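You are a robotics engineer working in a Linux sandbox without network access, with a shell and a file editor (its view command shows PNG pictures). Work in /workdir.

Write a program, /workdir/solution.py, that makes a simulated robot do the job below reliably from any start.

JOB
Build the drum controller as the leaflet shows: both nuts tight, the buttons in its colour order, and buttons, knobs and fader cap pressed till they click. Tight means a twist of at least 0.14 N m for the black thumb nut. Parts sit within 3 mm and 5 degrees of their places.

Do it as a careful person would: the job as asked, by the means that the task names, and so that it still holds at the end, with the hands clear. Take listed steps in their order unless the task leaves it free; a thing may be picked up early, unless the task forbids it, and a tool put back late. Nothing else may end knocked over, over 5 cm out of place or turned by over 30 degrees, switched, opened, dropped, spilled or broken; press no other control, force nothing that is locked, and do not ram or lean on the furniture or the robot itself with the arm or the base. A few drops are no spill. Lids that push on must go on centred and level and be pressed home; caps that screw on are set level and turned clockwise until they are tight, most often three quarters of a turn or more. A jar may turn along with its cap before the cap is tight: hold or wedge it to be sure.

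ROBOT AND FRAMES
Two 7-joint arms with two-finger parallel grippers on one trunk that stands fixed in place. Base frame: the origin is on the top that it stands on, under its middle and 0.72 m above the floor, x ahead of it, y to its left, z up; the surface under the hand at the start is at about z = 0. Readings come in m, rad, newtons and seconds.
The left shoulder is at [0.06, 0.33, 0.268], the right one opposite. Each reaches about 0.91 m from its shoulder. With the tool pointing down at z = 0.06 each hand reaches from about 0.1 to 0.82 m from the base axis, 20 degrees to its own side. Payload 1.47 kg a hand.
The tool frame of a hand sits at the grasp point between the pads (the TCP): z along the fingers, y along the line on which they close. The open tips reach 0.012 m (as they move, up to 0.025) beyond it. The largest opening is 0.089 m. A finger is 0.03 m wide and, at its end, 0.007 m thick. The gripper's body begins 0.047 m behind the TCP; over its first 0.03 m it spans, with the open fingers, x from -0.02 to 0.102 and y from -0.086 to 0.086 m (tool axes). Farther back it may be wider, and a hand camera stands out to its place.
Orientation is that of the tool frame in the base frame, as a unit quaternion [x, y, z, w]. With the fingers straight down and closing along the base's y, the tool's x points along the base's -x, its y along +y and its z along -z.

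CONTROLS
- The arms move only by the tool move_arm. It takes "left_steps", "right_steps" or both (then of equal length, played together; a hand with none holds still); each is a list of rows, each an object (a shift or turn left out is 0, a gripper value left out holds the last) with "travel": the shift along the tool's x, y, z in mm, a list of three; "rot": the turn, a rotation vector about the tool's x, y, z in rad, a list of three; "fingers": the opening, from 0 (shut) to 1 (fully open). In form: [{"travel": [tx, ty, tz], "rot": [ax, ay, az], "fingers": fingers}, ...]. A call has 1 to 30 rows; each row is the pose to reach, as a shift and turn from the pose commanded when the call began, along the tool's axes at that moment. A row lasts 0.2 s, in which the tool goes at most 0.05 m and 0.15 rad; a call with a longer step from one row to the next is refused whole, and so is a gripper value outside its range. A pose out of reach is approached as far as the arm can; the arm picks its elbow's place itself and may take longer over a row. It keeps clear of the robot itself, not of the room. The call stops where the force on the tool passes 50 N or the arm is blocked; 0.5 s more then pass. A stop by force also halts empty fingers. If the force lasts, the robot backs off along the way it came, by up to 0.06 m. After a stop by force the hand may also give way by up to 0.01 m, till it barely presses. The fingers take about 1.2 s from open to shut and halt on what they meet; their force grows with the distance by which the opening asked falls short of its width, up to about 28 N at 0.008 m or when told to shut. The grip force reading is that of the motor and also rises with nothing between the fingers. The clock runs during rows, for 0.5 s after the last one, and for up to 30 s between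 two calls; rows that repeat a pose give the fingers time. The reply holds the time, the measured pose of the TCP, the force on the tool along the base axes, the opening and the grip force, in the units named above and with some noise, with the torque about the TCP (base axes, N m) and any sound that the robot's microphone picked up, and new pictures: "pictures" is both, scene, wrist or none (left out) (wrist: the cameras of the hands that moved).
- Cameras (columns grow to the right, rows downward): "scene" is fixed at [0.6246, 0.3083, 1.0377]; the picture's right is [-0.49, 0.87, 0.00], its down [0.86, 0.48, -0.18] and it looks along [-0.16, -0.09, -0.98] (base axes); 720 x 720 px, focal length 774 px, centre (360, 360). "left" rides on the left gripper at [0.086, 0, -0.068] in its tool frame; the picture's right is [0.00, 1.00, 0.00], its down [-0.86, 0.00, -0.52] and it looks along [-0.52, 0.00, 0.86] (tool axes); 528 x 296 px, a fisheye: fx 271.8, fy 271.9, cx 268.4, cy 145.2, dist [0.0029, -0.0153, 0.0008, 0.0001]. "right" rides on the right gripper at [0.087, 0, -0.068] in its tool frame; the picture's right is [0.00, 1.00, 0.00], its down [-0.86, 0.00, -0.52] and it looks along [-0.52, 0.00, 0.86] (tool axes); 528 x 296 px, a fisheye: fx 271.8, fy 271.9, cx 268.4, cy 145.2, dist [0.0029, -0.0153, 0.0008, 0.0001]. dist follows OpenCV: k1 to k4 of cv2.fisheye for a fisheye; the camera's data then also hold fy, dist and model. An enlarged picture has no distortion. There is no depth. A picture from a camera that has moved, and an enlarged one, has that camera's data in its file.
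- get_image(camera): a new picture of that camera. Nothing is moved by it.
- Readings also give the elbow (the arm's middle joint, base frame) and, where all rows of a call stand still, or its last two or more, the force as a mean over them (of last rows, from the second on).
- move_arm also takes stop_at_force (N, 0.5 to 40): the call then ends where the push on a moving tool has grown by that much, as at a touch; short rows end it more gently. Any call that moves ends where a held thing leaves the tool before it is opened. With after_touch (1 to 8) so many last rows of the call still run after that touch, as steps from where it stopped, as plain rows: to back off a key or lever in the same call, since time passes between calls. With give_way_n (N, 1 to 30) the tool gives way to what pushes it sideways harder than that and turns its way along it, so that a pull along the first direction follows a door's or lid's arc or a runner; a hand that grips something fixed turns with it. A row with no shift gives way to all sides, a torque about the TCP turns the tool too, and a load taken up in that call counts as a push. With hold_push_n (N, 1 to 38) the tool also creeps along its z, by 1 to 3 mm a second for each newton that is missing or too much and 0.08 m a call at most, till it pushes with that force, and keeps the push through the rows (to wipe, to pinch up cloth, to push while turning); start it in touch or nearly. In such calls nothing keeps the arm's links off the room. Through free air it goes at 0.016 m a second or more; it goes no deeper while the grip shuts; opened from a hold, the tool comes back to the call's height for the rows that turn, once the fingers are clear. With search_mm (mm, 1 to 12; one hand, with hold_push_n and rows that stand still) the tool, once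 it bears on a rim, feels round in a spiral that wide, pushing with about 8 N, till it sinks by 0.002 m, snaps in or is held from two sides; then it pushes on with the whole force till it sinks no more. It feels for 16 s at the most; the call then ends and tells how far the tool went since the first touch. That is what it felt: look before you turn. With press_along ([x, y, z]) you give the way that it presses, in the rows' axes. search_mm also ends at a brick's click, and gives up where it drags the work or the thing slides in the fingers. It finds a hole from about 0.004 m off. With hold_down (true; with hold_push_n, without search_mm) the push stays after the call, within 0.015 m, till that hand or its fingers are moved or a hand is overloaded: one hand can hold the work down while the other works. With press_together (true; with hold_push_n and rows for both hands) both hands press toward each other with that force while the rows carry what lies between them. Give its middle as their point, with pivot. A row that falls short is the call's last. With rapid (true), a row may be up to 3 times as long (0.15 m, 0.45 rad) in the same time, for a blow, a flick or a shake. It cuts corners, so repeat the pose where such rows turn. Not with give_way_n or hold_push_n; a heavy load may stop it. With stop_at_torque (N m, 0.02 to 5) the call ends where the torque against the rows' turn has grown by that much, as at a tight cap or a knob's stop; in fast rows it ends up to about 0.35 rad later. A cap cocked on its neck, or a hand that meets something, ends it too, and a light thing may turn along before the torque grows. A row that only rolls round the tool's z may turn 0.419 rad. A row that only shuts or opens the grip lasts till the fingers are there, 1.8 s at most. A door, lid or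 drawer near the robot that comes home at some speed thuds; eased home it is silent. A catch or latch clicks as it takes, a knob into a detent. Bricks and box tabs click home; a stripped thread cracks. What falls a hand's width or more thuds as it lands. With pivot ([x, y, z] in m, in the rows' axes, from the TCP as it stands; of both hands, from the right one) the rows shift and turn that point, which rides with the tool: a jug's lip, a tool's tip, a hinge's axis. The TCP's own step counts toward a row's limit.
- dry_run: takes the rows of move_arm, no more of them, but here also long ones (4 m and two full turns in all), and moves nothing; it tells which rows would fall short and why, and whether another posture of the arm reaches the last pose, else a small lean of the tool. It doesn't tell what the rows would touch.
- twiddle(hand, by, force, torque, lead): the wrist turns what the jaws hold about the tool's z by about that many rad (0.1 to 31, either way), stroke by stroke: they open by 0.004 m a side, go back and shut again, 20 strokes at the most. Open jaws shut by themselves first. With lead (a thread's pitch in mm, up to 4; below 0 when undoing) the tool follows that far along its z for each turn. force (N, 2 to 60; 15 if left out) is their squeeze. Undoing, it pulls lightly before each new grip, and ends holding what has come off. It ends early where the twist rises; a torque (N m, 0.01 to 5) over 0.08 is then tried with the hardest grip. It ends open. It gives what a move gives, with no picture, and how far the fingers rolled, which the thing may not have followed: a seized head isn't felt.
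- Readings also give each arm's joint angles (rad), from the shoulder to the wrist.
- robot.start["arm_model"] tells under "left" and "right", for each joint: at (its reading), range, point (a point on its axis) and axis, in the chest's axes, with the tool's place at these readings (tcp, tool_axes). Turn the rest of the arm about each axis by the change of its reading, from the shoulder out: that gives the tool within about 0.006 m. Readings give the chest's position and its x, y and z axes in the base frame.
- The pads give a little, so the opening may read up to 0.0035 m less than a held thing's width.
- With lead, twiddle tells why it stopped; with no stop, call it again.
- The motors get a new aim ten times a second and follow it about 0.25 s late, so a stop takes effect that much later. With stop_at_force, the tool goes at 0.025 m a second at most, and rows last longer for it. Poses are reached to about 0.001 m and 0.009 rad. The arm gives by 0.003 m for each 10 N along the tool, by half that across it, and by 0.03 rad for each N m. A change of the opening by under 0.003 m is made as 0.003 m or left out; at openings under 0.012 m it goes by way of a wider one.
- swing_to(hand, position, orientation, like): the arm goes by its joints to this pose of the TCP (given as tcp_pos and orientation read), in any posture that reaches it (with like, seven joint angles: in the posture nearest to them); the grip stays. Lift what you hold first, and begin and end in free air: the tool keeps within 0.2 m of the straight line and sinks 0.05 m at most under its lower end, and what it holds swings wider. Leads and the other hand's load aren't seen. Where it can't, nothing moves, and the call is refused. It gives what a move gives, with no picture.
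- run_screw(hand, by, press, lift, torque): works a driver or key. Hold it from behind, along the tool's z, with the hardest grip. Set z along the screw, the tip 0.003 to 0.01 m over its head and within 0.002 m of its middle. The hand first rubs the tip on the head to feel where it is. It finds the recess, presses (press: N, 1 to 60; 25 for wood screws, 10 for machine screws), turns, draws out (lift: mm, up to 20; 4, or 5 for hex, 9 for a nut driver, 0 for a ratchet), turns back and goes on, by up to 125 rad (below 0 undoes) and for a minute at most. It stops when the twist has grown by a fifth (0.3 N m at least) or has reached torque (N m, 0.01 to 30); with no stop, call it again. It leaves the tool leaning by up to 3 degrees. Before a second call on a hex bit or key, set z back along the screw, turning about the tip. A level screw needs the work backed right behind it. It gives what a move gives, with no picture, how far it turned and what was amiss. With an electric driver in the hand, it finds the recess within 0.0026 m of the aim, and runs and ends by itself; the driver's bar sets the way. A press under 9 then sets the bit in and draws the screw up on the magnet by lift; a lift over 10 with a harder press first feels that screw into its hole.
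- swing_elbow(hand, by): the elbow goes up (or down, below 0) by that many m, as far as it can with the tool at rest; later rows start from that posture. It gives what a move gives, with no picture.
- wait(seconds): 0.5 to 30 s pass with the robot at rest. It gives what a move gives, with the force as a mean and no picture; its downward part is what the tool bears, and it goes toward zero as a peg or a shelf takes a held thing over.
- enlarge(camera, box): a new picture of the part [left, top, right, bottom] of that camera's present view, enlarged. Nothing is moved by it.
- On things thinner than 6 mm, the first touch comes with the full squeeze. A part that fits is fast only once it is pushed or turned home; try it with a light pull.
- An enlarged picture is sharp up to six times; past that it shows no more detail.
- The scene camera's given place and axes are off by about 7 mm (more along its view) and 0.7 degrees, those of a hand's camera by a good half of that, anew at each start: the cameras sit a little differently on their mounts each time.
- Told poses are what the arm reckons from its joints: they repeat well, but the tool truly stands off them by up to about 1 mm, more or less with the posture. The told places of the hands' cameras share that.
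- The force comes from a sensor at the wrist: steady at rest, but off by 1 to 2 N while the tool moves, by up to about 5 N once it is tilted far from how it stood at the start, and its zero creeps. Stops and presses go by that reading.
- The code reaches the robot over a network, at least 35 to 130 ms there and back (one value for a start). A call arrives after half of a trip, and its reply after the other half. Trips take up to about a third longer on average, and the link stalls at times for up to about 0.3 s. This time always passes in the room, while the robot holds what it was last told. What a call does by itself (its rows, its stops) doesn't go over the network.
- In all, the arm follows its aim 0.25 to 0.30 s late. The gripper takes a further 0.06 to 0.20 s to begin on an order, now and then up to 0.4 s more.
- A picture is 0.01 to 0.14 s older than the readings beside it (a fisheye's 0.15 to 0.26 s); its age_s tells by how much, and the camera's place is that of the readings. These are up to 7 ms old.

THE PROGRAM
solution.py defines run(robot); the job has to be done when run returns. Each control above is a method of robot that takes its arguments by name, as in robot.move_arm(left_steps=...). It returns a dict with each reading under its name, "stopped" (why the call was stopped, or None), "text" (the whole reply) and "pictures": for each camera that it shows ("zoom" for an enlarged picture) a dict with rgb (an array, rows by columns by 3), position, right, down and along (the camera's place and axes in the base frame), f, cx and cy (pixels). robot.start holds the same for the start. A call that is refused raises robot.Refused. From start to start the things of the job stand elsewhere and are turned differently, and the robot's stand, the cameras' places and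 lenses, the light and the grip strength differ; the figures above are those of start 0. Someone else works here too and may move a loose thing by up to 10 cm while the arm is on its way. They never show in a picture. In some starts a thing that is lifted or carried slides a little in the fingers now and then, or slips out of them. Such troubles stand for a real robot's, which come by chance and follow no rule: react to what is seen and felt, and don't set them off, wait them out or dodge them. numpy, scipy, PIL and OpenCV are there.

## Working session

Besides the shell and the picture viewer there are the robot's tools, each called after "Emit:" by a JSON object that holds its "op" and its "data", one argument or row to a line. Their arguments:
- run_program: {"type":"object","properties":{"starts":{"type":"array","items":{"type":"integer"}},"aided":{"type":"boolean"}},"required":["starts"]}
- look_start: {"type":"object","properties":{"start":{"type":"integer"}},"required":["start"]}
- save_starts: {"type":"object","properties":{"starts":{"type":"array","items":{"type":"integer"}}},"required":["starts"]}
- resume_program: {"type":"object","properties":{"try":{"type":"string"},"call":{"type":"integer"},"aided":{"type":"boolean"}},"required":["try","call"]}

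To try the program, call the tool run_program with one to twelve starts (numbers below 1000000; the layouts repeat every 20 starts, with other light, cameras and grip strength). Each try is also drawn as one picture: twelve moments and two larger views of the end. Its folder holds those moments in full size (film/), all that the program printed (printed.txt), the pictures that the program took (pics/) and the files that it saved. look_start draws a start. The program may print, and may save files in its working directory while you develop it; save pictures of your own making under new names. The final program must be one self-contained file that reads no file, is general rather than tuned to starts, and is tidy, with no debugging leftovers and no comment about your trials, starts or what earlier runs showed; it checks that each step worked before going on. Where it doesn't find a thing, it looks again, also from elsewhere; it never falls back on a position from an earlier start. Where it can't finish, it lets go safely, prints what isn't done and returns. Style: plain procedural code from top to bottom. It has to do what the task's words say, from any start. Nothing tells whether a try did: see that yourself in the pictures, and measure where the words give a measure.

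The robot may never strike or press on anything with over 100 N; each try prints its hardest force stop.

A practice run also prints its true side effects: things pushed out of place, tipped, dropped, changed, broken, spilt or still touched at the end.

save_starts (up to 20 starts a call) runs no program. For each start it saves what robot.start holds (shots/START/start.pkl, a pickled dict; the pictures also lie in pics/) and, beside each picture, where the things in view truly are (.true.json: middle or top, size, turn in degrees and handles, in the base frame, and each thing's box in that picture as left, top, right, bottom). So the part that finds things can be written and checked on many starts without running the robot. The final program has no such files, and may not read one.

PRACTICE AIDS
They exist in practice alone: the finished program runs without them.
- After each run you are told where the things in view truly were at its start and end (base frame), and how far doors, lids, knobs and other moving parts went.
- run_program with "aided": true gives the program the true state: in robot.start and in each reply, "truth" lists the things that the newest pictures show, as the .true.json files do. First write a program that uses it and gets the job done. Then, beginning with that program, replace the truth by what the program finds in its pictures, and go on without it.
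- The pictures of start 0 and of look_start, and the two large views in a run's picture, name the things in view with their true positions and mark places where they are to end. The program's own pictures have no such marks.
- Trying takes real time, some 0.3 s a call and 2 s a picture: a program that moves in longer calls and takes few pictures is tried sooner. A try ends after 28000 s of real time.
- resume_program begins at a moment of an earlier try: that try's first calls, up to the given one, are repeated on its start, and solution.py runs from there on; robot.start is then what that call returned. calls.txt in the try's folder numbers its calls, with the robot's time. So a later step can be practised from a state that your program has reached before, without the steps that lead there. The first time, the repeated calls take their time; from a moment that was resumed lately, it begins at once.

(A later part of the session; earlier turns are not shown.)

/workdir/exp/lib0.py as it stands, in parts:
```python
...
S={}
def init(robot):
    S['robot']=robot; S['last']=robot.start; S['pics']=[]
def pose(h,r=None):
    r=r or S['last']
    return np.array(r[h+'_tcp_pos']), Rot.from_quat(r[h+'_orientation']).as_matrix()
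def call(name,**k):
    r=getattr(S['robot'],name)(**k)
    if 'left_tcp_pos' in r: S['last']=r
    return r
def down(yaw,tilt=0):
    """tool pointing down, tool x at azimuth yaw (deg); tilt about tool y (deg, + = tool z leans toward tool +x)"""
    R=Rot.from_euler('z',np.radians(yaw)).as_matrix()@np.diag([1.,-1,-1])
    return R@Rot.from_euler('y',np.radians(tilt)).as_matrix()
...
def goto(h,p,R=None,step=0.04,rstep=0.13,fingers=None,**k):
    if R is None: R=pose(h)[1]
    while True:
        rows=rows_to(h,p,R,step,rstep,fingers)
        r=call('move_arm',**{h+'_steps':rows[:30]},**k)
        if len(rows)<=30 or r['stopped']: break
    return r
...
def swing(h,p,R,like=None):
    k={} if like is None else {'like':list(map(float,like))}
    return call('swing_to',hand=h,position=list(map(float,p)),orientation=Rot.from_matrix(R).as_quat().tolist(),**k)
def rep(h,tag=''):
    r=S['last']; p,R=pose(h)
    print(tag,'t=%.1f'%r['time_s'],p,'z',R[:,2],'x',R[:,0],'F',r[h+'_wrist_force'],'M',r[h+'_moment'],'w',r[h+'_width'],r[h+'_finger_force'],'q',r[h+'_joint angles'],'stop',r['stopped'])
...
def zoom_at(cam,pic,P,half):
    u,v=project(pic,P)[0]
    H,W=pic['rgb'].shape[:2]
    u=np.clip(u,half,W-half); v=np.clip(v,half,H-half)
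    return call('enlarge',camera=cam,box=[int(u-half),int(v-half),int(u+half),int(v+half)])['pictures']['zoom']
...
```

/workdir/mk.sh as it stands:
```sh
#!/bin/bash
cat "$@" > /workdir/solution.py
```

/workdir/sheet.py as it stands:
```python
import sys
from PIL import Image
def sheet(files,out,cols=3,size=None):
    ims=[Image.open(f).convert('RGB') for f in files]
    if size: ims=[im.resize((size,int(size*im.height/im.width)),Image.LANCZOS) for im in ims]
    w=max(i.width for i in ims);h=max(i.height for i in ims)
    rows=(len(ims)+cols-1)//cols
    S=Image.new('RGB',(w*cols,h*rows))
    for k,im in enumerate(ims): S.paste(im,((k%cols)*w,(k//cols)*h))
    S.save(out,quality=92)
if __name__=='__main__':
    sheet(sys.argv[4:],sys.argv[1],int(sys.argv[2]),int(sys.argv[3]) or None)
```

Emit:
{"op": "run_program", "data": {
  "starts": [1],
  "aided": true
}}

```text
start 1: the program ran to its end; ended at 24 s after 25 calls; force stops 0; side effects: none; picture: runs/005_start1/film.png
truly, at the start (base frame, m): controller case middle [0.465, 0.163, 0.035], turned 179.0 degrees; face plate middle [0.727, 0.161, 0.038], turned 179.0 degrees; black thumb nut middle [0.235, 0.294, 0.016], turned 99.0 degrees; black thumb nut middle [0.244, 0.178, 0.016], turned -133.0 degrees; red drum button middle [0.396, 0.297, 0.024], turned 179.0 degrees; red drum button middle [0.738, 0.272, 0.024], turned 113.0 degrees; yellow drum button middle [0.181, 0.329, 0.024], turned -144.0 degrees; white drum button middle [0.531, 0.367, 0.014], turned -173.0 degrees; blue drum button middle [0.585, 0.273, 0.024], turned 66.0 degrees; green drum button middle [0.111, 0.169, 0.015], turned 58.0 degrees; green drum button middle [0.519, 0.284, 0.024], turned 74.0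 degrees; white drum button middle [0.756, 0.327, 0.024], turned 163.0 degrees; orange encoder knob middle [0.188, 0.251, 0.018], turned -104.0 degrees; orange encoder knob middle [0.445, 0.303, 0.018], turned 1.0 degrees; fader cap middle [0.334, 0.027, 0.011], turned -34.0 degrees; leaflet middle [0.586, -0.125, 0.133], turned -178.0 degrees
truly, at the end (base frame, m): controller case middle [0.465, 0.163, 0.035], turned 179.0 degrees; face plate middle [0.727, 0.161, 0.038], turned 179.0 degrees; black thumb nut middle [0.235, 0.294, 0.016], turned 99.0 degrees; black thumb nut middle [0.244, 0.178, 0.016], turned -133.0 degrees; red drum button middle [0.396, 0.297, 0.024], turned 179.0 degrees; red drum button middle [0.738, 0.272, 0.024], turned 113.0 degrees; yellow drum button middle [0.181, 0.329, 0.024], turned -144.0 degrees; white drum button middle [0.531, 0.367, 0.014], turned -173.0 degrees; blue drum button middle [0.585, 0.273, 0.024], turned 66.0 degrees; green drum button middle [0.111, 0.169, 0.015], turned 58.0 degrees; green drum button middle [0.519, 0.284, 0.024], turned 74.0 degrees; white drum button middle [0.756, 0.327, 0.024], turned 163.0 degrees; orange encoder knob middle [0.188, 0.251, 0.018], turned -104.0 degrees; orange encoder knob middle [0.445, 0.303, 0.018], turned 1.0 degrees; fader cap middle [0.334, 0.027, 0.011], turned -34.0 degrees; blue work board middle [0.51, 0.188, 0.012], turned 179.0 degrees
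 [0.023, 0.054]}, {'name': 'black thumb nut', 'centre': [0.235, 0.294, 0.016], 'size': [0.022, 0.022, 0.014], 'yaw': 99.0, 'tilt': 0, 'foot_top_z': [0.009, 0.023]}, {'name': 'black thumb nut', 'centre': [0.244, 0.178, 0.016], 'size': [0.022, 0.022, 0.014], 'yaw': -133.0, 'tilt': 0, 'foot_top_z': [0.009, 0.023]}, {'name': 'red drum button', 'centre': [0.396, 0.297, 0.024], 'size': [0.029, 0.029, 0.03], 'yaw': 179.0, 'tilt': 0, 'foot_top_z': [0.009, 0.04]}, {'name': 'red drum button', 'centre': [0.738, 0.272, 0.024], 'size': [0.029, 0.029, 0.03], 'yaw': 113.0, 'tilt': 0, 'foot_top_z': [0.009, 0.04]}, {'name': 'yellow drum button', 'centre': [0.181, 0.329, 0.024], 'size': [0.029, 0.029, 0.03], 'yaw': -144.0, 'tilt': 0, 'foot_top_z': [0.009, 0.04]}, {'name': 'white drum button', 'centre': [0.531, 0.367, 0.014], 'size': [0.029, 0.029, 0.03], 'yaw': -173.0, 'tilt': 82, 'foot_top_z': [-0.008, 0.036]}, {'name': 'blue drum button', 'centre': [0.585, 0.273, 0.024], 'size': [0.029, 0.029, 0.03], 'yaw': 66.0, 'tilt': 0, 'foot_top_z': [0.009, 0.04]}, {'name': 'green drum button', 'centre': [0.111, 0.169, 0.015], 'size': [0.029, 0.029, 0.03], 'yaw': 58.0, 'tilt': 0, 'foot_top_z': [0.0, 0.031]}, {'name': 'green drum button', 'centre': [0.519, 0.284, 0.024], 'size': [0.029, 0.029, 0.03], 'yaw': 74.0, 'tilt': 0, 'foot_top_z': [0.009, 0.04]}, {'name': 'white drum button', 'centre': [0.756, 0.327, 0.024], 'size': [0.029, 0.029, 0.03], 'yaw': 163.0, 'tilt': 0, 'foot_top_z': [0.009, 0.04]}, {'name': 'orange encoder knob', 'centre': [0.188, 0.251, 0.018], 'size': [0.02, 0.02, 0.017], 'yaw': -104.0, 'tilt': 0, 'foot_top_z': [0.009, 0.026]}, {'name': 'orange encoder knob', 'centre': [0.445, 0.303, 0.018], 'size': [0.02, 0.02, 0.017], 'yaw': 1.0, 'tilt': 0, 'foot_top_z': [0.009, 0.026]}, {'name':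 'fader cap', 'centre': [0.334, 0.027, 0.011], 'size': [0.014, 0.022, 0.015], 'yaw': -34.0, 'tilt': 18, 'foot_top_z': [0.0, 0.022]}, {'name': 'blue work board', 'centre': [0.51, 0.188, 0.012], 'size': [0.7, 0.3, 0.023], 'yaw': 179.0, 'tilt': 0, 'foot_top_z': [0.0, 0.023]}], 'pictures': {}}
dict_keys(['position', 'right', 'down', 'along', 'f', 'cx', 'cy', 'fy', 'dist', 'model', 'age_s', 'rgb'])
[{'name': 'controller case', 'centre': [0.465, 0.163, 0.035], 'size': [0.23, 0.15, 0.051], 'yaw': 179.0, 'tilt': 0, 'foot_top_z': [0.009, 0.06]}, {'name': 'face plate', 'centre': [0.727, 0.161, 0.038], 'size': [0.226, 0.146, 0.03], 'yaw': 179.0, 'tilt': 0, 'foot_top_z': [0.023, 0.054]}, {'name': 'bl
```

```bash
cd /workdir; cut -c1-420 runs/005_start1/printed.txt | grep -v "^\[{\|<class" | sed 's/truth.*//' ; ls runs/005_start1/pics/*.png | xargs -n1 basename | tr '\n' ' '; cat runs/005_start1/calls.txt | cut -c1-100 | head -5;  P=runs/005_start1/pics; python3 sheet.py pics/a.jpg 3 528 $(ls $P/*.png | tail -n +4)
```

```text
 t=3.2 [ 0.2499 -0.2494  0.4007] z [ 0.002 -0.002 -1.   ] x [-1.    -0.    -0.002] F [0.0, -0.1, 0.5] M [0.03, 0.0, 0.01] w 0.0887 0.0 q [0.667, -0.873, -0.122, 2.215, -0.099, 1.794, -2.576] stop None
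 t=6.2 [0.5999 0.1596 0.1196] z [ 0.004  0.002 -1.   ] x [1.    0.002 0.004] F [-0.4, 0.0, 0.3] M [0.0, -0.06, 0.0] w 0.0887 0.0 q [-0.284, 0.536, 0.693, 1.778, -0.408, 0.972, 0.574] stop None
   | 
   | 0.45 times; it has an f, cx and cy of its own
{'position': array([0.6866, 0.1606, 0.1879]), 'right': array([ 0.0029, -1.    , -0.0003]), 'down': array([-0.8579, -0.0027,  0.5139]), 'along': array([-0.5139, -0.0013, -0.8579]), 'f': 123.1, 'cx': 263.8, 'cy': 263.8, 'age_s': 0.216} (528, 528, 3)
   | 1.63 times; it has an f, cx and cy of its own
{'position': array([0.6866, 0.1608, 0.1879]), 'right': array([ 0.0032, -1.    , -0.0002]), 'down': array([-0.8579, -0.0029,  0.5139]), 'along': array([-0.5139, -0.0015, -0.8579]), 'f': 444.0, 'cx': 274.5, 'cy': 407.5, 'age_s': 0.206} (528, 528, 3)
   | 5.82 times; it has an f, cx and cy of its own
{'position': array([0.6866, 0.1608, 0.1879]), 'right': array([ 0.0034, -1.    , -0.0002]), 'down': array([-0.8579, -0.0031,  0.5139]), 'along': array([-0.5139, -0.0016, -0.8579]), 'f': 1582.0, 'cx': 411.3, 'cy': 271.1, 'age_s': 0.219} (528, 528, 3)
   | 0.79 times; it has an f, cx and cy of its own
{'position': array([0.6866, 0.1609, 0.188 ]), 'right': array([ 0.0035, -1.    , -0.0003]), 'down': array([-0.8579, -0.0032,  0.5139]), 'along': array([-0.5139, -0.0016, -0.8579]), 'f': 213.7, 'cx': 458.1, 'cy': 458.1, 'age_s': 0.199} (528, 528, 3)
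   | 5.92 times; it has an f, cx and cy of its own
{'position': array([0.6866, 0.1609, 0.188 ]), 'right': array([ 0.0036, -1.    , -0.0003]), 'down': array([-0.8579, -0.0033,  0.5139]), 'along': array([-0.5139, -0.0016, -0.8579]), 'f': 1610.0, 'cx': 290.6, 'cy': 267.7, 'age_s': 0.222} (528, 528, 3)
 t=8.6 [0.4509 0.2508 0.2504] z [-0.002 -0.002 -1.   ] x [ 1.    -0.    -0.002] F [-0.3, 0.4, -0.3] M [-0.04, -0.05, 0.0] w 0.0887 0.1 q [-0.597, -0.34, 0.714, 2.231, 0.241, 1.183, -0.003] stop None
 t=11.0 [0.4496 0.2505 0.2499] z [-0.0025 -0.0037 -1.    ] x [ 0.5038  0.8638 -0.0045] F [0.2, -0.1, 0.4] M [0.02, 0.02, 0.0] w 0.0887 0.1 q [-0.785, -0.412, 0.866, 2.229, 0.337, 1.21, 0.958] stop None
 t=11.8 [0.4503 0.25   0.2508] z [ 0.0035  0.002  -1.    ] x [0.4961 0.8683 0.0035] F [-0.5, 0.1, 0.4] M [-0.01, -0.06, 0.0] w 0.0887 0.0 q [-0.785, -0.415, 0.871, 2.227, 0.333, 1.208, 0.97] stop None
 t=14.2 [0.45   0.2497 0.2499] z [ 0. -0. -1.] x [ 1.    -0.004  0.   ] F [-0.2, -0.1, 0.2] M [0.01, -0.03, 0.0] w 0.0887 0.1 q [-0.581, -0.339, 0.703, 2.234, 0.236, 1.18, -0.002] stop None
 t=17.1 [0.6001 0.2506 0.2495] z [ 0.9836  0.0031 -0.1803] x [ 0.1803 -0.0026  0.9836] F [-0.9, 0.0, -0.5] M [0.02, -0.06, -0.01] w 0.0887 0.0 q [-0.449, 0.431, 0.819, 2.564, 0.386, -1.241, -0.4] stop None
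 t=18.9 [0.6002 0.2504 0.2495] z [ 0.9839  0.0031 -0.1788] x [ 0.1788 -0.0026  0.9839] F [-1.3, -0.3, -0.5] M [0.02, -0.07, 0.03] w 0.0223 0.1 q [-0.447, 0.433, 0.817, 2.562, 0.384, -1.244, -0.4] stop None
 t=20.3 [0.6002 0.2504 0.2494] z [ 0.9839  0.0031 -0.1788] x [ 0.1788 -0.0026  0.9839] F [-1.1, -0.3, -0.3] M [0.02, -0.03, 0.03] w 0.0 21.1 q [-0.447, 0.433, 0.817, 2.562, 0.384, -1.244, -0.4] stop None
 t=23.6 [0.5997 0.2502 0.2497] z [ 0.985   0.0009 -0.1723] x [ 0.0011 -1.      0.0009] F [-1.0, -0.5, -0.6] M [0.03, -0.07, 0.05] w 0.0 20.8 q [-0.134, 0.344, 0.464, 2.578, 0.349, -1.206, -1.803] stop None
{'stopped': None, 'text': 'left hand would fall short: row 2 (row 2: the arm is stretched; short by 0.046 m and 0.0 rad; no clear posture reaches the last pose from here)', 'left hand would fall short': 'row 2 (row 2: the arm is stretched; short by 0.046 m and 0.0 rad; no clear posture reaches the last pose from here)', '
dict_keys(['position', 'right', 'down', 'along', 'f', 'cx', 'cy', 'fy', 'dist', 'model', 'age_s', 'rgb'])
000_left.png 000_right.png 000_scene.png 004_left.png 005_zoom.png 006_zoom.png 007_zoom.png 008_zoom.png 009_zoom.png 010_scene.png 017_zoom.png 019_zoom.png 020_left.png 023_zoom.png 024_left.png 026_zoom.png 028_left.png 1 3.2 s move_arm
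2 6.2 s swing_to
3 6.3 s get_image
4 6.4 s enlarge
5 6.5 s enlarge
```

View /workdir/pics/a.jpg

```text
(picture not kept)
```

```bash
cd /workdir; cat > exp/e2.py <<'E'
def snap(cam,P,half,tag):
    pic=dict(S['last_pic']) 
    z=zoom_at(cam,pic,P,half)
    z['tag']=tag; z['tool']=pose(cam); z['q']=S['last'][cam+'_joint angles']
    S['pics'].append(z); return z
def settle(h):
    call('wait',seconds=1.0)
    p,R=pose(h)
    pic=dict(S['robot'].start['pictures'][h]); p0,R0=pose(h,S['robot'].start)
    D=R@R0.T
    pic['position']=p+D@(np.array(pic['position'])-p0)
    for k in('right','down','along'): pic[k]=D@np.array(pic[k])
    S['last_pic']=pic
def look(h,P,yaw,tilt,dist):
    R=down(yaw,tilt)
    cam=np.array([0.086,0,-0.068]); al=np.array([-0.47,0,0.883])
    return np.array(P)-R@(cam+al*dist),R
def run(robot):
    init(robot)
    T={t['name']:t for t in robot.start['truth']}
    c=np.array(T['controller case']['centre']); c[2]=0.025
    pl=np.array(T['face plate']['centre']); pl[2]=0.025
    goto('right',[0.25,-0.25,0.40])
    swing('left',c+[0,0,0.15],down(-120)); rep('left')
    for yaw in(-120,-60,0,60,120):
        goto('left',c+[0,0,0.13],down(yaw)); settle('left'); rep('left')
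        snap('left',c,110,'case')
    for yaw,tilt in((90,30),(0,30),(-90,30),(-90,-25),(0,-25),(90,-25)):
        p,R=look('left',c,yaw,tilt,0.27)
        goto('left',p,R); settle('left'); rep('left')
        snap('left',c,110,'case')
        for dx in(-0.07,0.07):
            snap('left',c+[dx,-0.055,0.015],55,'casez')
    for yaw,tilt,d in((0,30,0.27),(60,15,0.25),(-60,15,0.25),(-110,0,0.25),(110,0,0.25)):
        p,R=look('left',pl,yaw,tilt,d)
        goto('left',p,R); settle('left'); rep('left')
        snap('left',pl,120,'plate')
        snap('left',pl+[-0.1,0.02,0.01],55,'platez')
    pickle.dump(S['pics'],open('geo.pkl','wb'))
E
./mk.sh exp/lib0.py exp/e2.py
```

```text
(no output)
```

Emit:
{"op": "run_program", "data": {
  "starts": [1],
  "aided": true
}}

```text
start 1: the program ran to its end; ended at 80 s after 67 calls; force stops 0; side effects: none; picture: runs/006_start1/film.png
truly, at the start (base frame, m): controller case middle [0.465, 0.163, 0.035], turned 179.0 degrees; face plate middle [0.727, 0.161, 0.038], turned 179.0 degrees; black thumb nut middle [0.235, 0.294, 0.016], turned 99.0 degrees; black thumb nut middle [0.244, 0.178, 0.016], turned -133.0 degrees; red drum button middle [0.396, 0.297, 0.024], turned 179.0 degrees; red drum button middle [0.738, 0.272, 0.024], turned 113.0 degrees; yellow drum button middle [0.181, 0.329, 0.024], turned -144.0 degrees; white drum button middle [0.531, 0.367, 0.014], turned -173.0 degrees; blue drum button middle [0.585, 0.273, 0.024], turned 66.0 degrees; green drum button middle [0.111, 0.169, 0.015], turned 58.0 degrees; green drum button middle [0.519, 0.284, 0.024], turned 74.0 degrees; white drum button middle [0.756, 0.327, 0.024], turned 163.0 degrees; orange encoder knob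 middle [0.188, 0.251, 0.018], turned -104.0 degrees; orange encoder knob middle [0.445, 0.303, 0.018], turned 1.0 degrees; fader cap middle [0.334, 0.027, 0.011], turned -34.0 degrees; leaflet middle [0.586, -0.125, 0.133], turned -178.0 degrees
truly, at the end (base frame, m): controller case middle [0.465, 0.163, 0.035], turned 179.0 degrees; face plate middle [0.727, 0.161, 0.038], turned 179.0 degrees; black thumb nut middle [0.235, 0.294, 0.016], turned 99.0 degrees; black thumb nut middle [0.244, 0.178, 0.016], turned -133.0 degrees; red drum button middle [0.396, 0.297, 0.024], turned 179.0 degrees; red drum button middle [0.738, 0.272, 0.024], turned 113.0 degrees; yellow drum button middle [0.181, 0.329, 0.024], turned -144.0 degrees; white drum button middle [0.531, 0.367, 0.014], turned -173.0 degrees; blue drum button middle [0.585, 0.273, 0.024], turned 66.0 degrees; green drum button middle [0.111, 0.169, 0.015], turned 58.0 degrees; green drum button middle [0.519, 0.284, 0.024], turned 74.0 degrees; white drum button middle [0.756, 0.327, 0.024], turned 163.0 degrees; orange encoder knob middle [0.188, 0.251, 0.018], turned -104.0 degrees; orange encoder knob middle [0.445, 0.303, 0.018], turned 1.0 degrees; fader cap middle [0.334, 0.027, 0.011], turned -34.0 degrees; blue work board middle [0.51, 0.188, 0.012], turned 179.0 degrees
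2.272, 0.007, 0.88, 1.431] stop None
 t=27.2 [0.4648 0.1628 0.1547] z [ 0.002   0.0035 -1.    ] x [-0.4985  0.8669  0.002 ] F [-0.6, -0.1, 0.5] M [0.03, -0.09, -0.01] w 0.0887 0.1 q [0.271, -0.01, 0.122, 2.278, -0.002, 0.874, 2.485] stop None
 t=30.8 [0.4654 0.1136 0.1937] z [-0.0028  0.5012 -0.8654] x [-0.0051  0.8653  0.5012] F [-0.3, -0.3, -0.2] M [0.04, -0.01, -0.02] w 0.0887 0.1 q [0.466, 0.26, 0.248, 1.834, -0.452, 1.442, 2.442] stop None
 t=35.9 [0.4152 0.1631 0.1921] z [ 0.5041 -0.0019 -0.8637] x [0.8637 0.0005 0.5041] F [-0.6, 0.1, -0.2] M [0.01, -0.08, -0.01] w 0.0887 0.1 q [0.522, -0.476, -0.033, 2.77, -0.618, 0.445, 0.997] stop None
 t=40.9 [0.4653 0.2123 0.1925] z [-0.0083 -0.5011 -0.8653] x [-0.0036 -0.8653  0.5012] F [-0.9, -0.1, 0.4] M [0.05, -0.12, 0.05] w 0.0887 0.1 q [1.541, -0.819, -1.36, 2.372, -0.367, 0.888, -1.134] stop None
 t=45.1 [0.466  0.0544 0.1626] z [-0.0003  0.4224 -0.9064] x [ 0.0014 -0.9064 -0.4224] F [-0.5, -0.2, 0.0] M [0.02, -0.05, -0.03] w 0.0887 0.0 q [3.054, -0.6, -2.098, 1.723, -0.749, 1.552, -0.407] stop None
 t=50.1 [0.5734 0.1632 0.1627] z [-0.422   0.002  -0.9066] x [ 0.9066  0.0004 -0.422 ] F [0.0, 0.1, 0.6] M [-0.03, -0.03, 0.01] w 0.0887 0.1 q [2.845, -0.874, -2.206, 1.244, -0.443, 1.707, 0.59] stop None
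 t=55.1 [0.4645 0.2716 0.1619] z [-0.0029 -0.4214 -0.9068] x [-0.0064  0.9068 -0.4214] F [-0.3, -0.4, 0.1] M [0.07, -0.04, 0.01] w 0.0887 0.1 q [1.941, 0.195, -2.035, 2.356, 0.714, 1.056, 1.051] stop None
 t=60.4 [0.6769 0.1602 0.1944] z [ 0.5024 -0.0019 -0.8646] x [0.8646 0.0005 0.5024] F [-0.9, -0.3, 0.0] M [0.05, -0.11, 0.01] w 0.0887 0.0 q [2.632, -0.485, -2.241, 1.874, -0.953, 0.607, 0.946] stop None
 t=64.8 [0.7226 0.1539 0.1806] z [ 0.1305  0.2219 -0.9663] x [0.4828 0.837  0.2574] F [-0.2, 0.1, 0.3] M [-0.02, -0.01, -0.01] w 0.0887 0.1 q [3.06, -0.955, -2.271, 1.012, -0.944, 1.461, 1.712] stop None
 t=70.5 [0.722  0.1688 0.181 ] z [ 0.13   -0.2265 -0.9653] x [ 0.4803 -0.8374  0.2611] F [-1.0, 0.1, 0.4] M [0.0, -0.14, 0.02] w 0.0887 0.1 q [2.601, -1.108, -1.81, 1.271, -0.953, 1.257, -0.415] stop None
 t=74.4 [0.7169 0.1312 0.1771] z [-0.0018  0.0061 -1.    ] x [-0.336  -0.9419 -0.0051] F [0.2, 0.1, 0.3] M [-0.02, 0.03, -0.01] w 0.0887 0.0 q [3.005, -1.171, -1.89, 0.812, -1.072, 1.635, -1.288] stop None
 t=79.7 [0.716  0.1764 0.177 ] z [ 0.0033 -0.0031 -1.    ] x [-0.8328  0.5535 -0.0044] F [-0.2, 0.0, 0.3] M [0.0, -0.03, 0.0] w 0.0887 0.1 q [2.834, -1.382, -1.386, 0.951, -1.522, 1.826, -3.06] stop None
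```

```bash
cd /workdir; ls runs/006_start1; python3 -c "
import pickle
from PIL import Image
P=pickle.load(open('runs/006_start1/geo.pkl','rb')) if __import__('os').path.exists('runs/006_start1/geo.pkl') else None
print(P and [(i,p['tag'],round(p['f'])) for i,p in enumerate(P)])
"; find . -name geo.pkl
```

```text
calls.txt
film
film.png
geo.pkl
pics
printed.txt
solution.py
[(0, 'case', 550), (1, 'case', 552), (2, 'case', 550), (3, 'case', 550), (4, 'case', 550), (5, 'case', 569), (6, 'casez', 1127), (7, 'casez', 1128), (8, 'case', 569), (9, 'casez', 1147), (10, 'casez', 1069), (11, 'case', 569), (12, 'casez', 1090), (13, 'casez', 1086), (14, 'case', 569), (15, 'casez', 1091), (16, 'casez', 1098), (17, 'case', 569), (18, 'casez', 1204), (19, 'casez', 1114), (20, 'case', 569), (21, 'casez', 1180), (22, 'casez', 1177), (23, 'plate', 508), (24, 'platez', 1116), (25, 'plate', 508), (26, 'platez', 1062), (27, 'plate', 508), (28, 'platez', 1096), (29, 'plate', 507), (30, 'platez', 1024), (31, 'plate', 497), (32, 'platez', 1042)]
./runs/006_start1/geo.pkl
```

```bash
cd /workdir; cat > dev.py <<'E'
import pickle, numpy as np, cv2, json
from PIL import Image
np.set_printoptions(precision=4, suppress=True, linewidth=160)
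def tile(ims,out,cols=3,size=None):
    if size: ims=[cv2.resize(im,(size,int(size*im.shape[0]/im.shape[1])),interpolation=cv2.INTER_AREA) for im in ims]
    ims=[np.dstack([i]*3) if i.ndim==2 else i for i in ims]
    h=max(i.shape[0] for i in ims);w=max(i.shape[1] for i in ims)
    rows=(len(ims)+cols-1)//cols
    S=np.zeros((h*rows,w*cols,3),np.uint8)
    for k,im in enumerate(ims): S[(k//cols)*h:(k//cols)*h+im.shape[0],(k%cols)*w:(k%cols)*w+im.shape[1]]=im
    Image.fromarray(S).save('/workdir/pics/'+out,quality=92)
E
python3 -c "
from dev import *
P=pickle.load(open('runs/006_start1/geo.pkl','rb'))
tile([P[i]['rgb'] for i in (0,2,6,7,23,28)],'a.jpg',3)
"
```

```text
(no output)
```

View /workdir/pics/a.jpg

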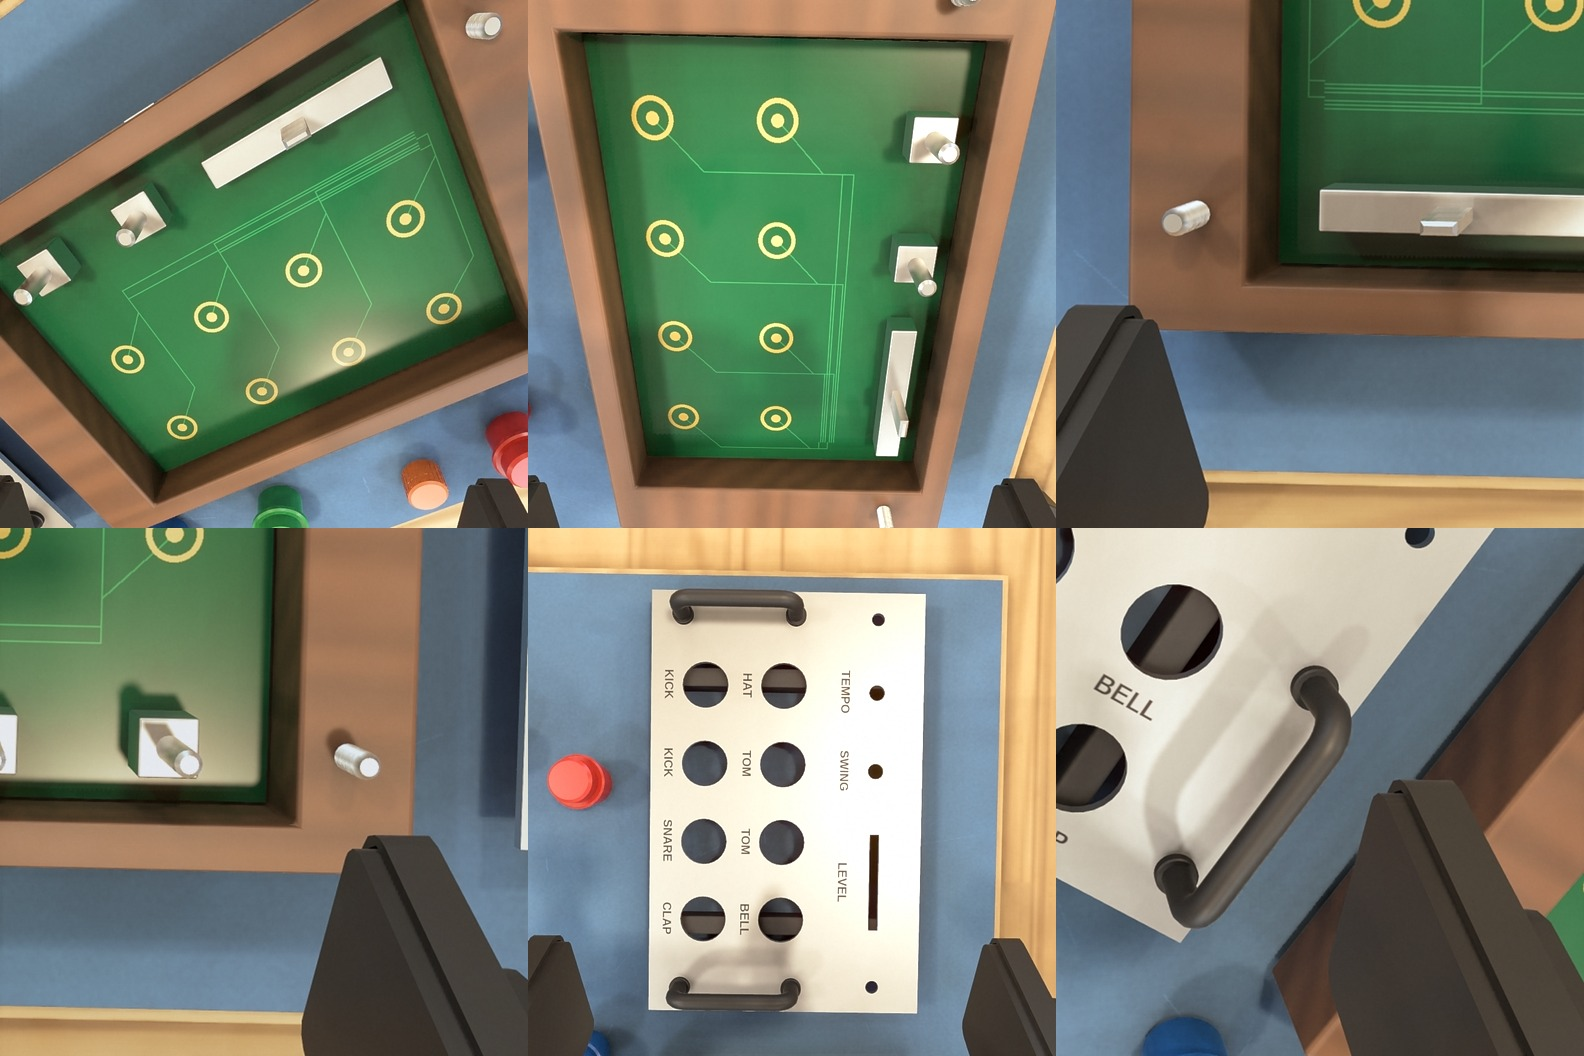

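```bash
cd /workdir; cat > exp/geo1.py <<'E'
import sys; sys.path.insert(0,'/workdir')
from dev import *
from scipy.spatial.transform import Rotation as Rot
from scipy.optimize import least_squares
from scipy import ndimage as ndi
P=pickle.load(open('runs/006_start1/geo.pkl','rb'))
def cam(p,d=np.zeros(6)):
    R=np.stack([p['right'],p['down'],p['along']],1)
    return dict(p=p['position']+R@d[:3],R=R@Rot.from_rotvec(d[3:]).as_matrix(),f=p['f'],c=np.array([p['cx'],p['cy']]),rgb=p['rgb'])
def proj(c,X):
    Y=(X-c['p'])@c['R']; return c['c']+c['f']*Y[...,:2]/Y[...,2:]
def rect(c,o,ex,ey,w,h,res):
    u,v=np.meshgrid((np.arange(w)-w/2)*res,(np.arange(h)-h/2)*res)
    uv=proj(c,o+u[...,None]*ex+v[...,None]*ey).astype(np.float32)-0.5
    return cv2.remap(c['rgb'],uv[...,0],uv[...,1],cv2.INTER_LINEAR)
if __name__=='__main__':
    obs=[]
    res=0.00025
    yy,xx=np.mgrid[-40:41,-40:41]; r=np.hypot(xx,yy)*res
    T=(((r>0.0055)&(r<0.0072))|(r<0.002)).astype(np.float32)
    o=np.array([0.465,0.163,0.014]);ex=np.array([1.,0,0]);ey=np.array([0,1.,0])
    for i,p in enumerate(P):
        if p['tag']!='case': continue
        c=cam(p); im=rect(c,o,ex,ey,1000,700,res).astype(np.float32)
        m=cv2.matchTemplate(im[...,0]-0.5*im[...,2],T,cv2.TM_CCOEFF_NORMED)
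        pk=np.argwhere((m==ndi.maximum_filter(m,41))&(m>0.55))
        pts=[]
        for y,x in pk:
            dx=0.5*(m[y,x-1]-m[y,x+1])/(m[y,x-1]+m[y,x+1]-2*m[y,x]); dy=0.5*(m[y-1,x]-m[y+1,x])/(m[y-1,x]+m[y+1,x]-2*m[y,x])
            X=o+ex*(x+dx+40-500)*res+ey*(y+dy+40-350)*res
            k=int(np.round((X[0]-0.465)/0.042+1.5))+4*int(X[1]>0.19)
            obs.append((i,k,proj(c,X))); pts.append(X)
        print(i,len(pk),np.mean(pts,0),m.max())
    def f(x,sel):
        return np.concatenate([(proj(cam(P[i],x[:6]),np.r_[x[7+2*k:9+2*k],x[6]])-uv) for i,k,uv in obs if sel(i)])
    x0=np.r_[np.zeros(6),0.014,np.ravel([[0.465+0.042*(k%4-1.5),0.17+0.042*(k//4)] for k in range(8)])]
    for name,sel in(('all',lambda i:True),('first5',lambda i:i<5),('first8',lambda i:i<12)):
        s=least_squares(f,x0,args=(sel,),x_scale=0.001); x=s.x
        print(name,'rms px',np.sqrt(np.mean(s.fun**2)),'d',x[:6]*1000,'z',x[6]); 
        if name=='all':
            print(x[7:].reshape(-1,2)); np.save('exp/d1.npy',x[:6])
            for i in sorted({o[0] for o in obs}): print(i,f(x,lambda j:j==i).reshape(-1,2).mean(0),f(x,lambda j:j==i).reshape(-1,2).std(0))
E
python3 exp/geo1.py
```

```text
0 8 [0.4727 0.192  0.014 ] 0.89631516
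1 6 [0.4647 0.1891 0.014 ] 0.89518905
2 8 [0.4573 0.1918 0.014 ] 0.89332145
3 7 [0.4477 0.1858 0.014 ] 0.88785654
4 6 [0.4651 0.1856 0.014 ] 0.8991988
5 8 [0.4605 0.1849 0.014 ] 0.9100739
8 8 [0.4631 0.1913 0.014 ] 0.9079767
11 8 [0.4695 0.1889 0.014 ] 0.91106653
14 8 [0.4698 0.2071 0.014 ] 0.8453153
17 8 [0.4462 0.1928 0.014 ] 0.8280518
20 3 [0.4529 0.1455 0.014 ] 0.8419612
all rms px 19.327403320905 d [ -10.4237  -36.0435   32.3694 -151.2426   70.1589  -51.1023] z 0.02695268223468553
[[0.4104 0.1622]
 [0.4468 0.1634]
 [0.4829 0.1657]
 [0.5157 0.1695]
 [0.4084 0.199 ]
 [0.444  0.2006]
 [0.4804 0.2022]
 [0.5161 0.204 ]]
0 [6.6741 6.0827] [3.893  4.2021]
1 [3.31   8.7755] [1.3817 6.5593]
2 [1.261  9.7635] [3.5024 7.2941]
3 [3.0999 9.631 ] [7.3457 1.8928]
4 [4.9685 8.1634] [5.6428 5.0874]
5 [-9.0887 -9.5911] [3.1498 2.7691]
8 [-7.5907 -7.8861] [3.5774 3.0768]
11 [-5.5304 -8.2745] [3.4421 3.548 ]
14 [ -4.9865 -10.0773] [3.5275 4.9224]
17 [13.6018  0.1003] [33.636  68.3427]
20 [-8.7868 -5.7429] [4.185  0.7699]
first5 rms px 0.24091768572591404 d [ 10.945  -13.8735 -22.1014  -5.3974 -26.7804  39.0367] z -0.00533396749989521
first8 rms px 0.23251739059319007 d [ 4.4705 -3.8908 -2.5316 -6.2532 -0.1707 -5.5368] z 0.02476896517950889
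```

```bash
cd /workdir; sed -i 's/o=np.array(\[0.465,0.163,0.014\])/o=np.array([0.465,0.163,0.025])/; s/np.zeros(6),0.014/np.zeros(6),0.025/; s/X\[1\]>0.19/X[1]>0.186/' exp/geo1.py; python3 exp/geo1.py
```

```text
0 8 [0.47   0.1865 0.025 ] 0.904582
1 6 [0.467  0.1838 0.025 ] 0.9050423
2 8 [0.4623 0.1904 0.025 ] 0.90858597
3 7 [0.4509 0.1886 0.025 ] 0.9160205
4 6 [0.4627 0.1883 0.025 ] 0.90154964
5 8 [0.4606 0.1837 0.025 ] 0.9029332
8 8 [0.4628 0.1902 0.025 ] 0.89815813
11 8 [0.4693 0.1882 0.025 ] 0.8967986
14 8 [0.4696 0.1905 0.025 ] 0.86997175
17 8 [0.4611 0.191  0.025 ] 0.8932371
20 4 [0.4606 0.1603 0.025 ] 0.88906646
all rms px 0.3622899780108976 d [ 4.282  -2.8656 -2.5089 -2.4645  1.0043 -8.0782] z 0.02533359818880989
[[0.4019 0.1657]
 [0.4438 0.1654]
 [0.4856 0.165 ]
 [0.5274 0.1648]
 [0.4022 0.2076]
 [0.444  0.2072]
 [0.4859 0.2069]
 [0.5278 0.2066]]
0 [-0.2369  0.1129] [0.2166 0.2456]
1 [-0.3065 -0.2118] [0.1205 0.1296]
2 [0.1257 0.4402] [0.0579 0.0779]
3 [-0.1158 -0.4642] [0.1368 0.0803]
4 [0.4486 0.3196] [0.0773 0.0381]
5 [-0.0876 -0.0385] [0.0954 0.0827]
8 [-0.3268 -0.0011] [0.0663 0.0874]
11 [-0.3318 -0.0252] [0.2116 0.0947]
14 [ 0.458  -0.1087] [0.0507 0.0925]
17 [0.6755 0.3062] [0.1889 0.0321]
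20 [-0.5972 -0.7805] [0.0428 0.0683]
first5 rms px 0.24035276580157328 d [ 10.6301 -15.7747 -22.4337  -5.6404 -24.6554  36.0643] z -0.009674945203060843
first8 rms px 0.23522162471371183 d [ 4.4315 -3.9531 -2.5779 -6.4915 -0.0424 -5.1366] z 0.024756517166641456
```

```bash
cd /workdir; cat > exp/geo2.py <<'E'
from geo1 import *
d=np.load('exp/d1.npy')
res=0.0002
o=np.array([0.727,0.161,0.025]);ex=np.array([1.,0,0]);ey=np.array([0,1.,0])
ims=[]
for i in (23,25,27,29,31):
    c=cam(P[i],d); im=rect(c,o,ex,ey,1300,900,res); ims.append(im)
    g=cv2.cvtColor(im,cv2.COLOR_RGB2GRAY)
    m=(g<140).astype(np.uint8)
    n,l,st,ce=cv2.connectedComponentsWithStats(m)
    out=[]
    for k in range(1,n):
        a=st[k,4]*res*res*1e6
        if 20<a<600 and st[k,4]>0.7*st[k,2]*st[k,3]:
            out.append(np.r_[(ce[k]-[650,450])*res*1000,2*np.sqrt(a/np.pi),st[k,2:4]*res*1000])
    out=np.array(sorted(out,key=lambda r:(round(r[1]/20),r[0])))
    print(i,len(out),out[out[:,2]>20,:2].mean(0))
    if i in(23,): print(out.round(2))
    if i==23:
        m=(g>170).astype(np.uint8); cs,_=cv2.findContours(m,cv2.RETR_EXTERNAL,cv2.CHAIN_APPROX_NONE)
        cs=[c_ for c_ in cs if cv2.pointPolygonTest(c_,(650,350),False)>0]
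        r=cv2.minAreaRect(cs[0]); print((np.array(r[0])-[650,450])*res*1000,np.array(r[1])*res*1000,r[2])
# case planes
o=np.array([0.465,0.163,0.0]);
out=[]
for z in (0.025,0.045,0.057):
    out.append(np.mean([rect(cam(P[i],d),o+[0,0,z],ex,ey,1300,900,res) for i in (5,8,11)],0).astype(np.uint8))
out.append(np.mean(ims,0).astype(np.uint8))
tile(out,'a.jpg',2,780)
E
PYTHONPATH=exp python3 exp/geo2.py
```

```text
Traceback (most recent call last):
  File "/workdir/exp/geo2.py", line 1, in <module>
    from geo1 import *
  File "/workdir/exp/geo1.py", line 2, in <module>
    from dev import *
  File "/workdir/dev.py", line 1, in <module>
    import pickle, numpy as np, cv2, json
ModuleNotFoundError: No module named 'cv2'
```

View /workdir/pics/a.jpg

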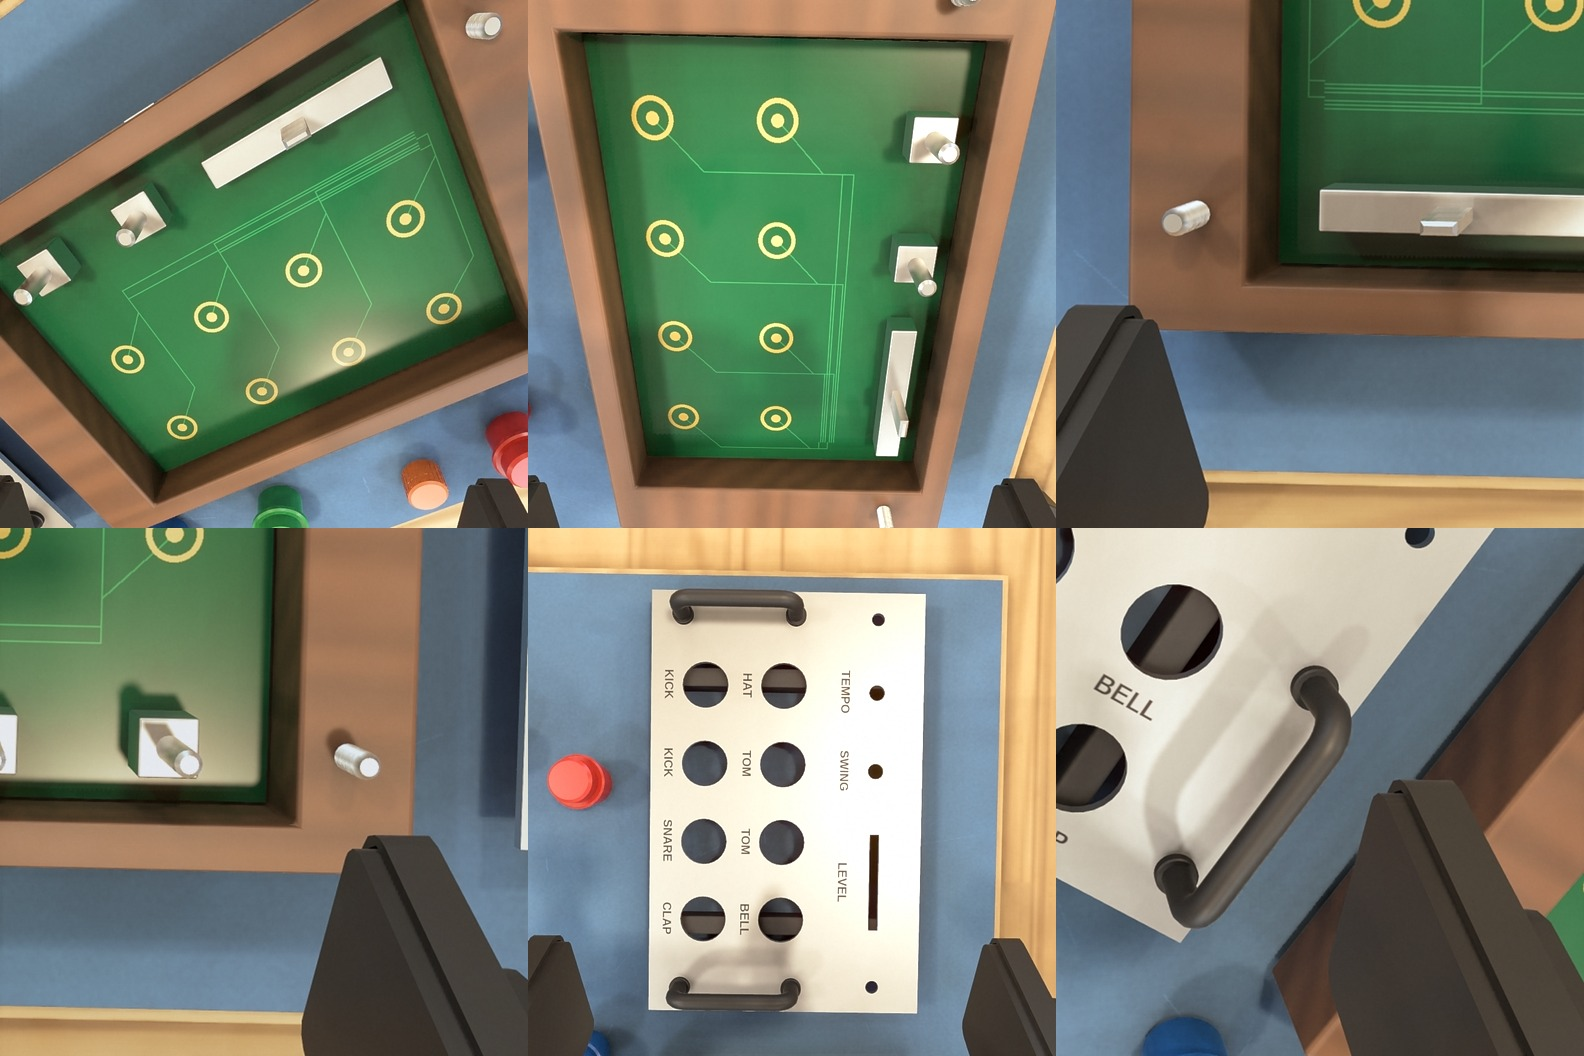

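```bash
cd /workdir; python3 exp/geo2.py
```

```text
23 13 [ 0.2045 22.9212]
[[-99.45 -47.42   6.71   6.8    6.8 ]
 [-42.37 -47.87  17.81  51.8    5.4 ]
 [ 17.68 -48.31   7.93   8.     8.  ]
 [ 59.78 -48.68   7.98   8.     8.2 ]
 [ 98.92 -49.     6.63   6.6    6.6 ]
 [-63.11   2.43  24.38  24.6   24.4 ]
 [-20.99   2.02  24.14  24.2   24.2 ]
 [ 21.06   1.72  24.13  24.    24.4 ]
 [ 63.2    1.42  24.22  24.2   24.2 ]
 [-62.76  44.41  24.2   24.2   24.4 ]
 [-20.67  44.07  24.15  24.2   24.4 ]
 [ 21.38  43.79  24.17  24.2   24.2 ]
 [ 63.52  43.51  24.28  24.4   24.4 ]]
[ 0.1522 -0.1607] [146.8461 226.8132] 89.56263732910156
25 12 [ 8.8854 25.6546]
27 13 [-0.6003 23.4671]
29 13 [-0.2932 23.8386]
31 13 [ 9.152 19.927]
```

```bash
cd /workdir; cat > exp/geo3.py <<'E'
from geo1 import *
def load(n):
    p=json.load(open(f'runs/005_start1/pics/{n}.json')); p={k:np.array(v) for k,v in p.items()}; p['rgb']=np.array(Image.open(f'runs/005_start1/pics/{n}.png').convert('RGB')); return cam(p)
out=[]
for n,o,z,x in(('026_zoom',[0.5997,0.2502,0.2497],[0.985,0,-0.1723],[0,-1,0]),('019_zoom',[0.6002,0.2504,0.2495],[0.9839,0,-0.1788],[0,-1,0])):
    z=np.array(z);x=np.array(x,float);res=0.0004
    im=rect(load(n),np.array(o)-0.11*z,z,x,760,600,res)
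    for k in range(-13,3):
        u=int(380+(k*0.02+0.11)/res); cv2.line(im,(u,0),(u,600),(0,255,255) if k else (255,0,255),1); cv2.putText(im,str(k*20),(u+2,12),0,0.35,(0,0,0))
    for k in range(-6,7):
        v=int(300+k*0.02/res); cv2.line(im,(0,v),(760,v),(0,255,255) if k else (255,0,255),1); cv2.putText(im,str(k*20),(2,v-2),0,0.35,(0,0,0))
    out.append(im)
tile(out,'a.jpg',2)
E
python3 exp/geo3.py
```

```text
(no output)
```

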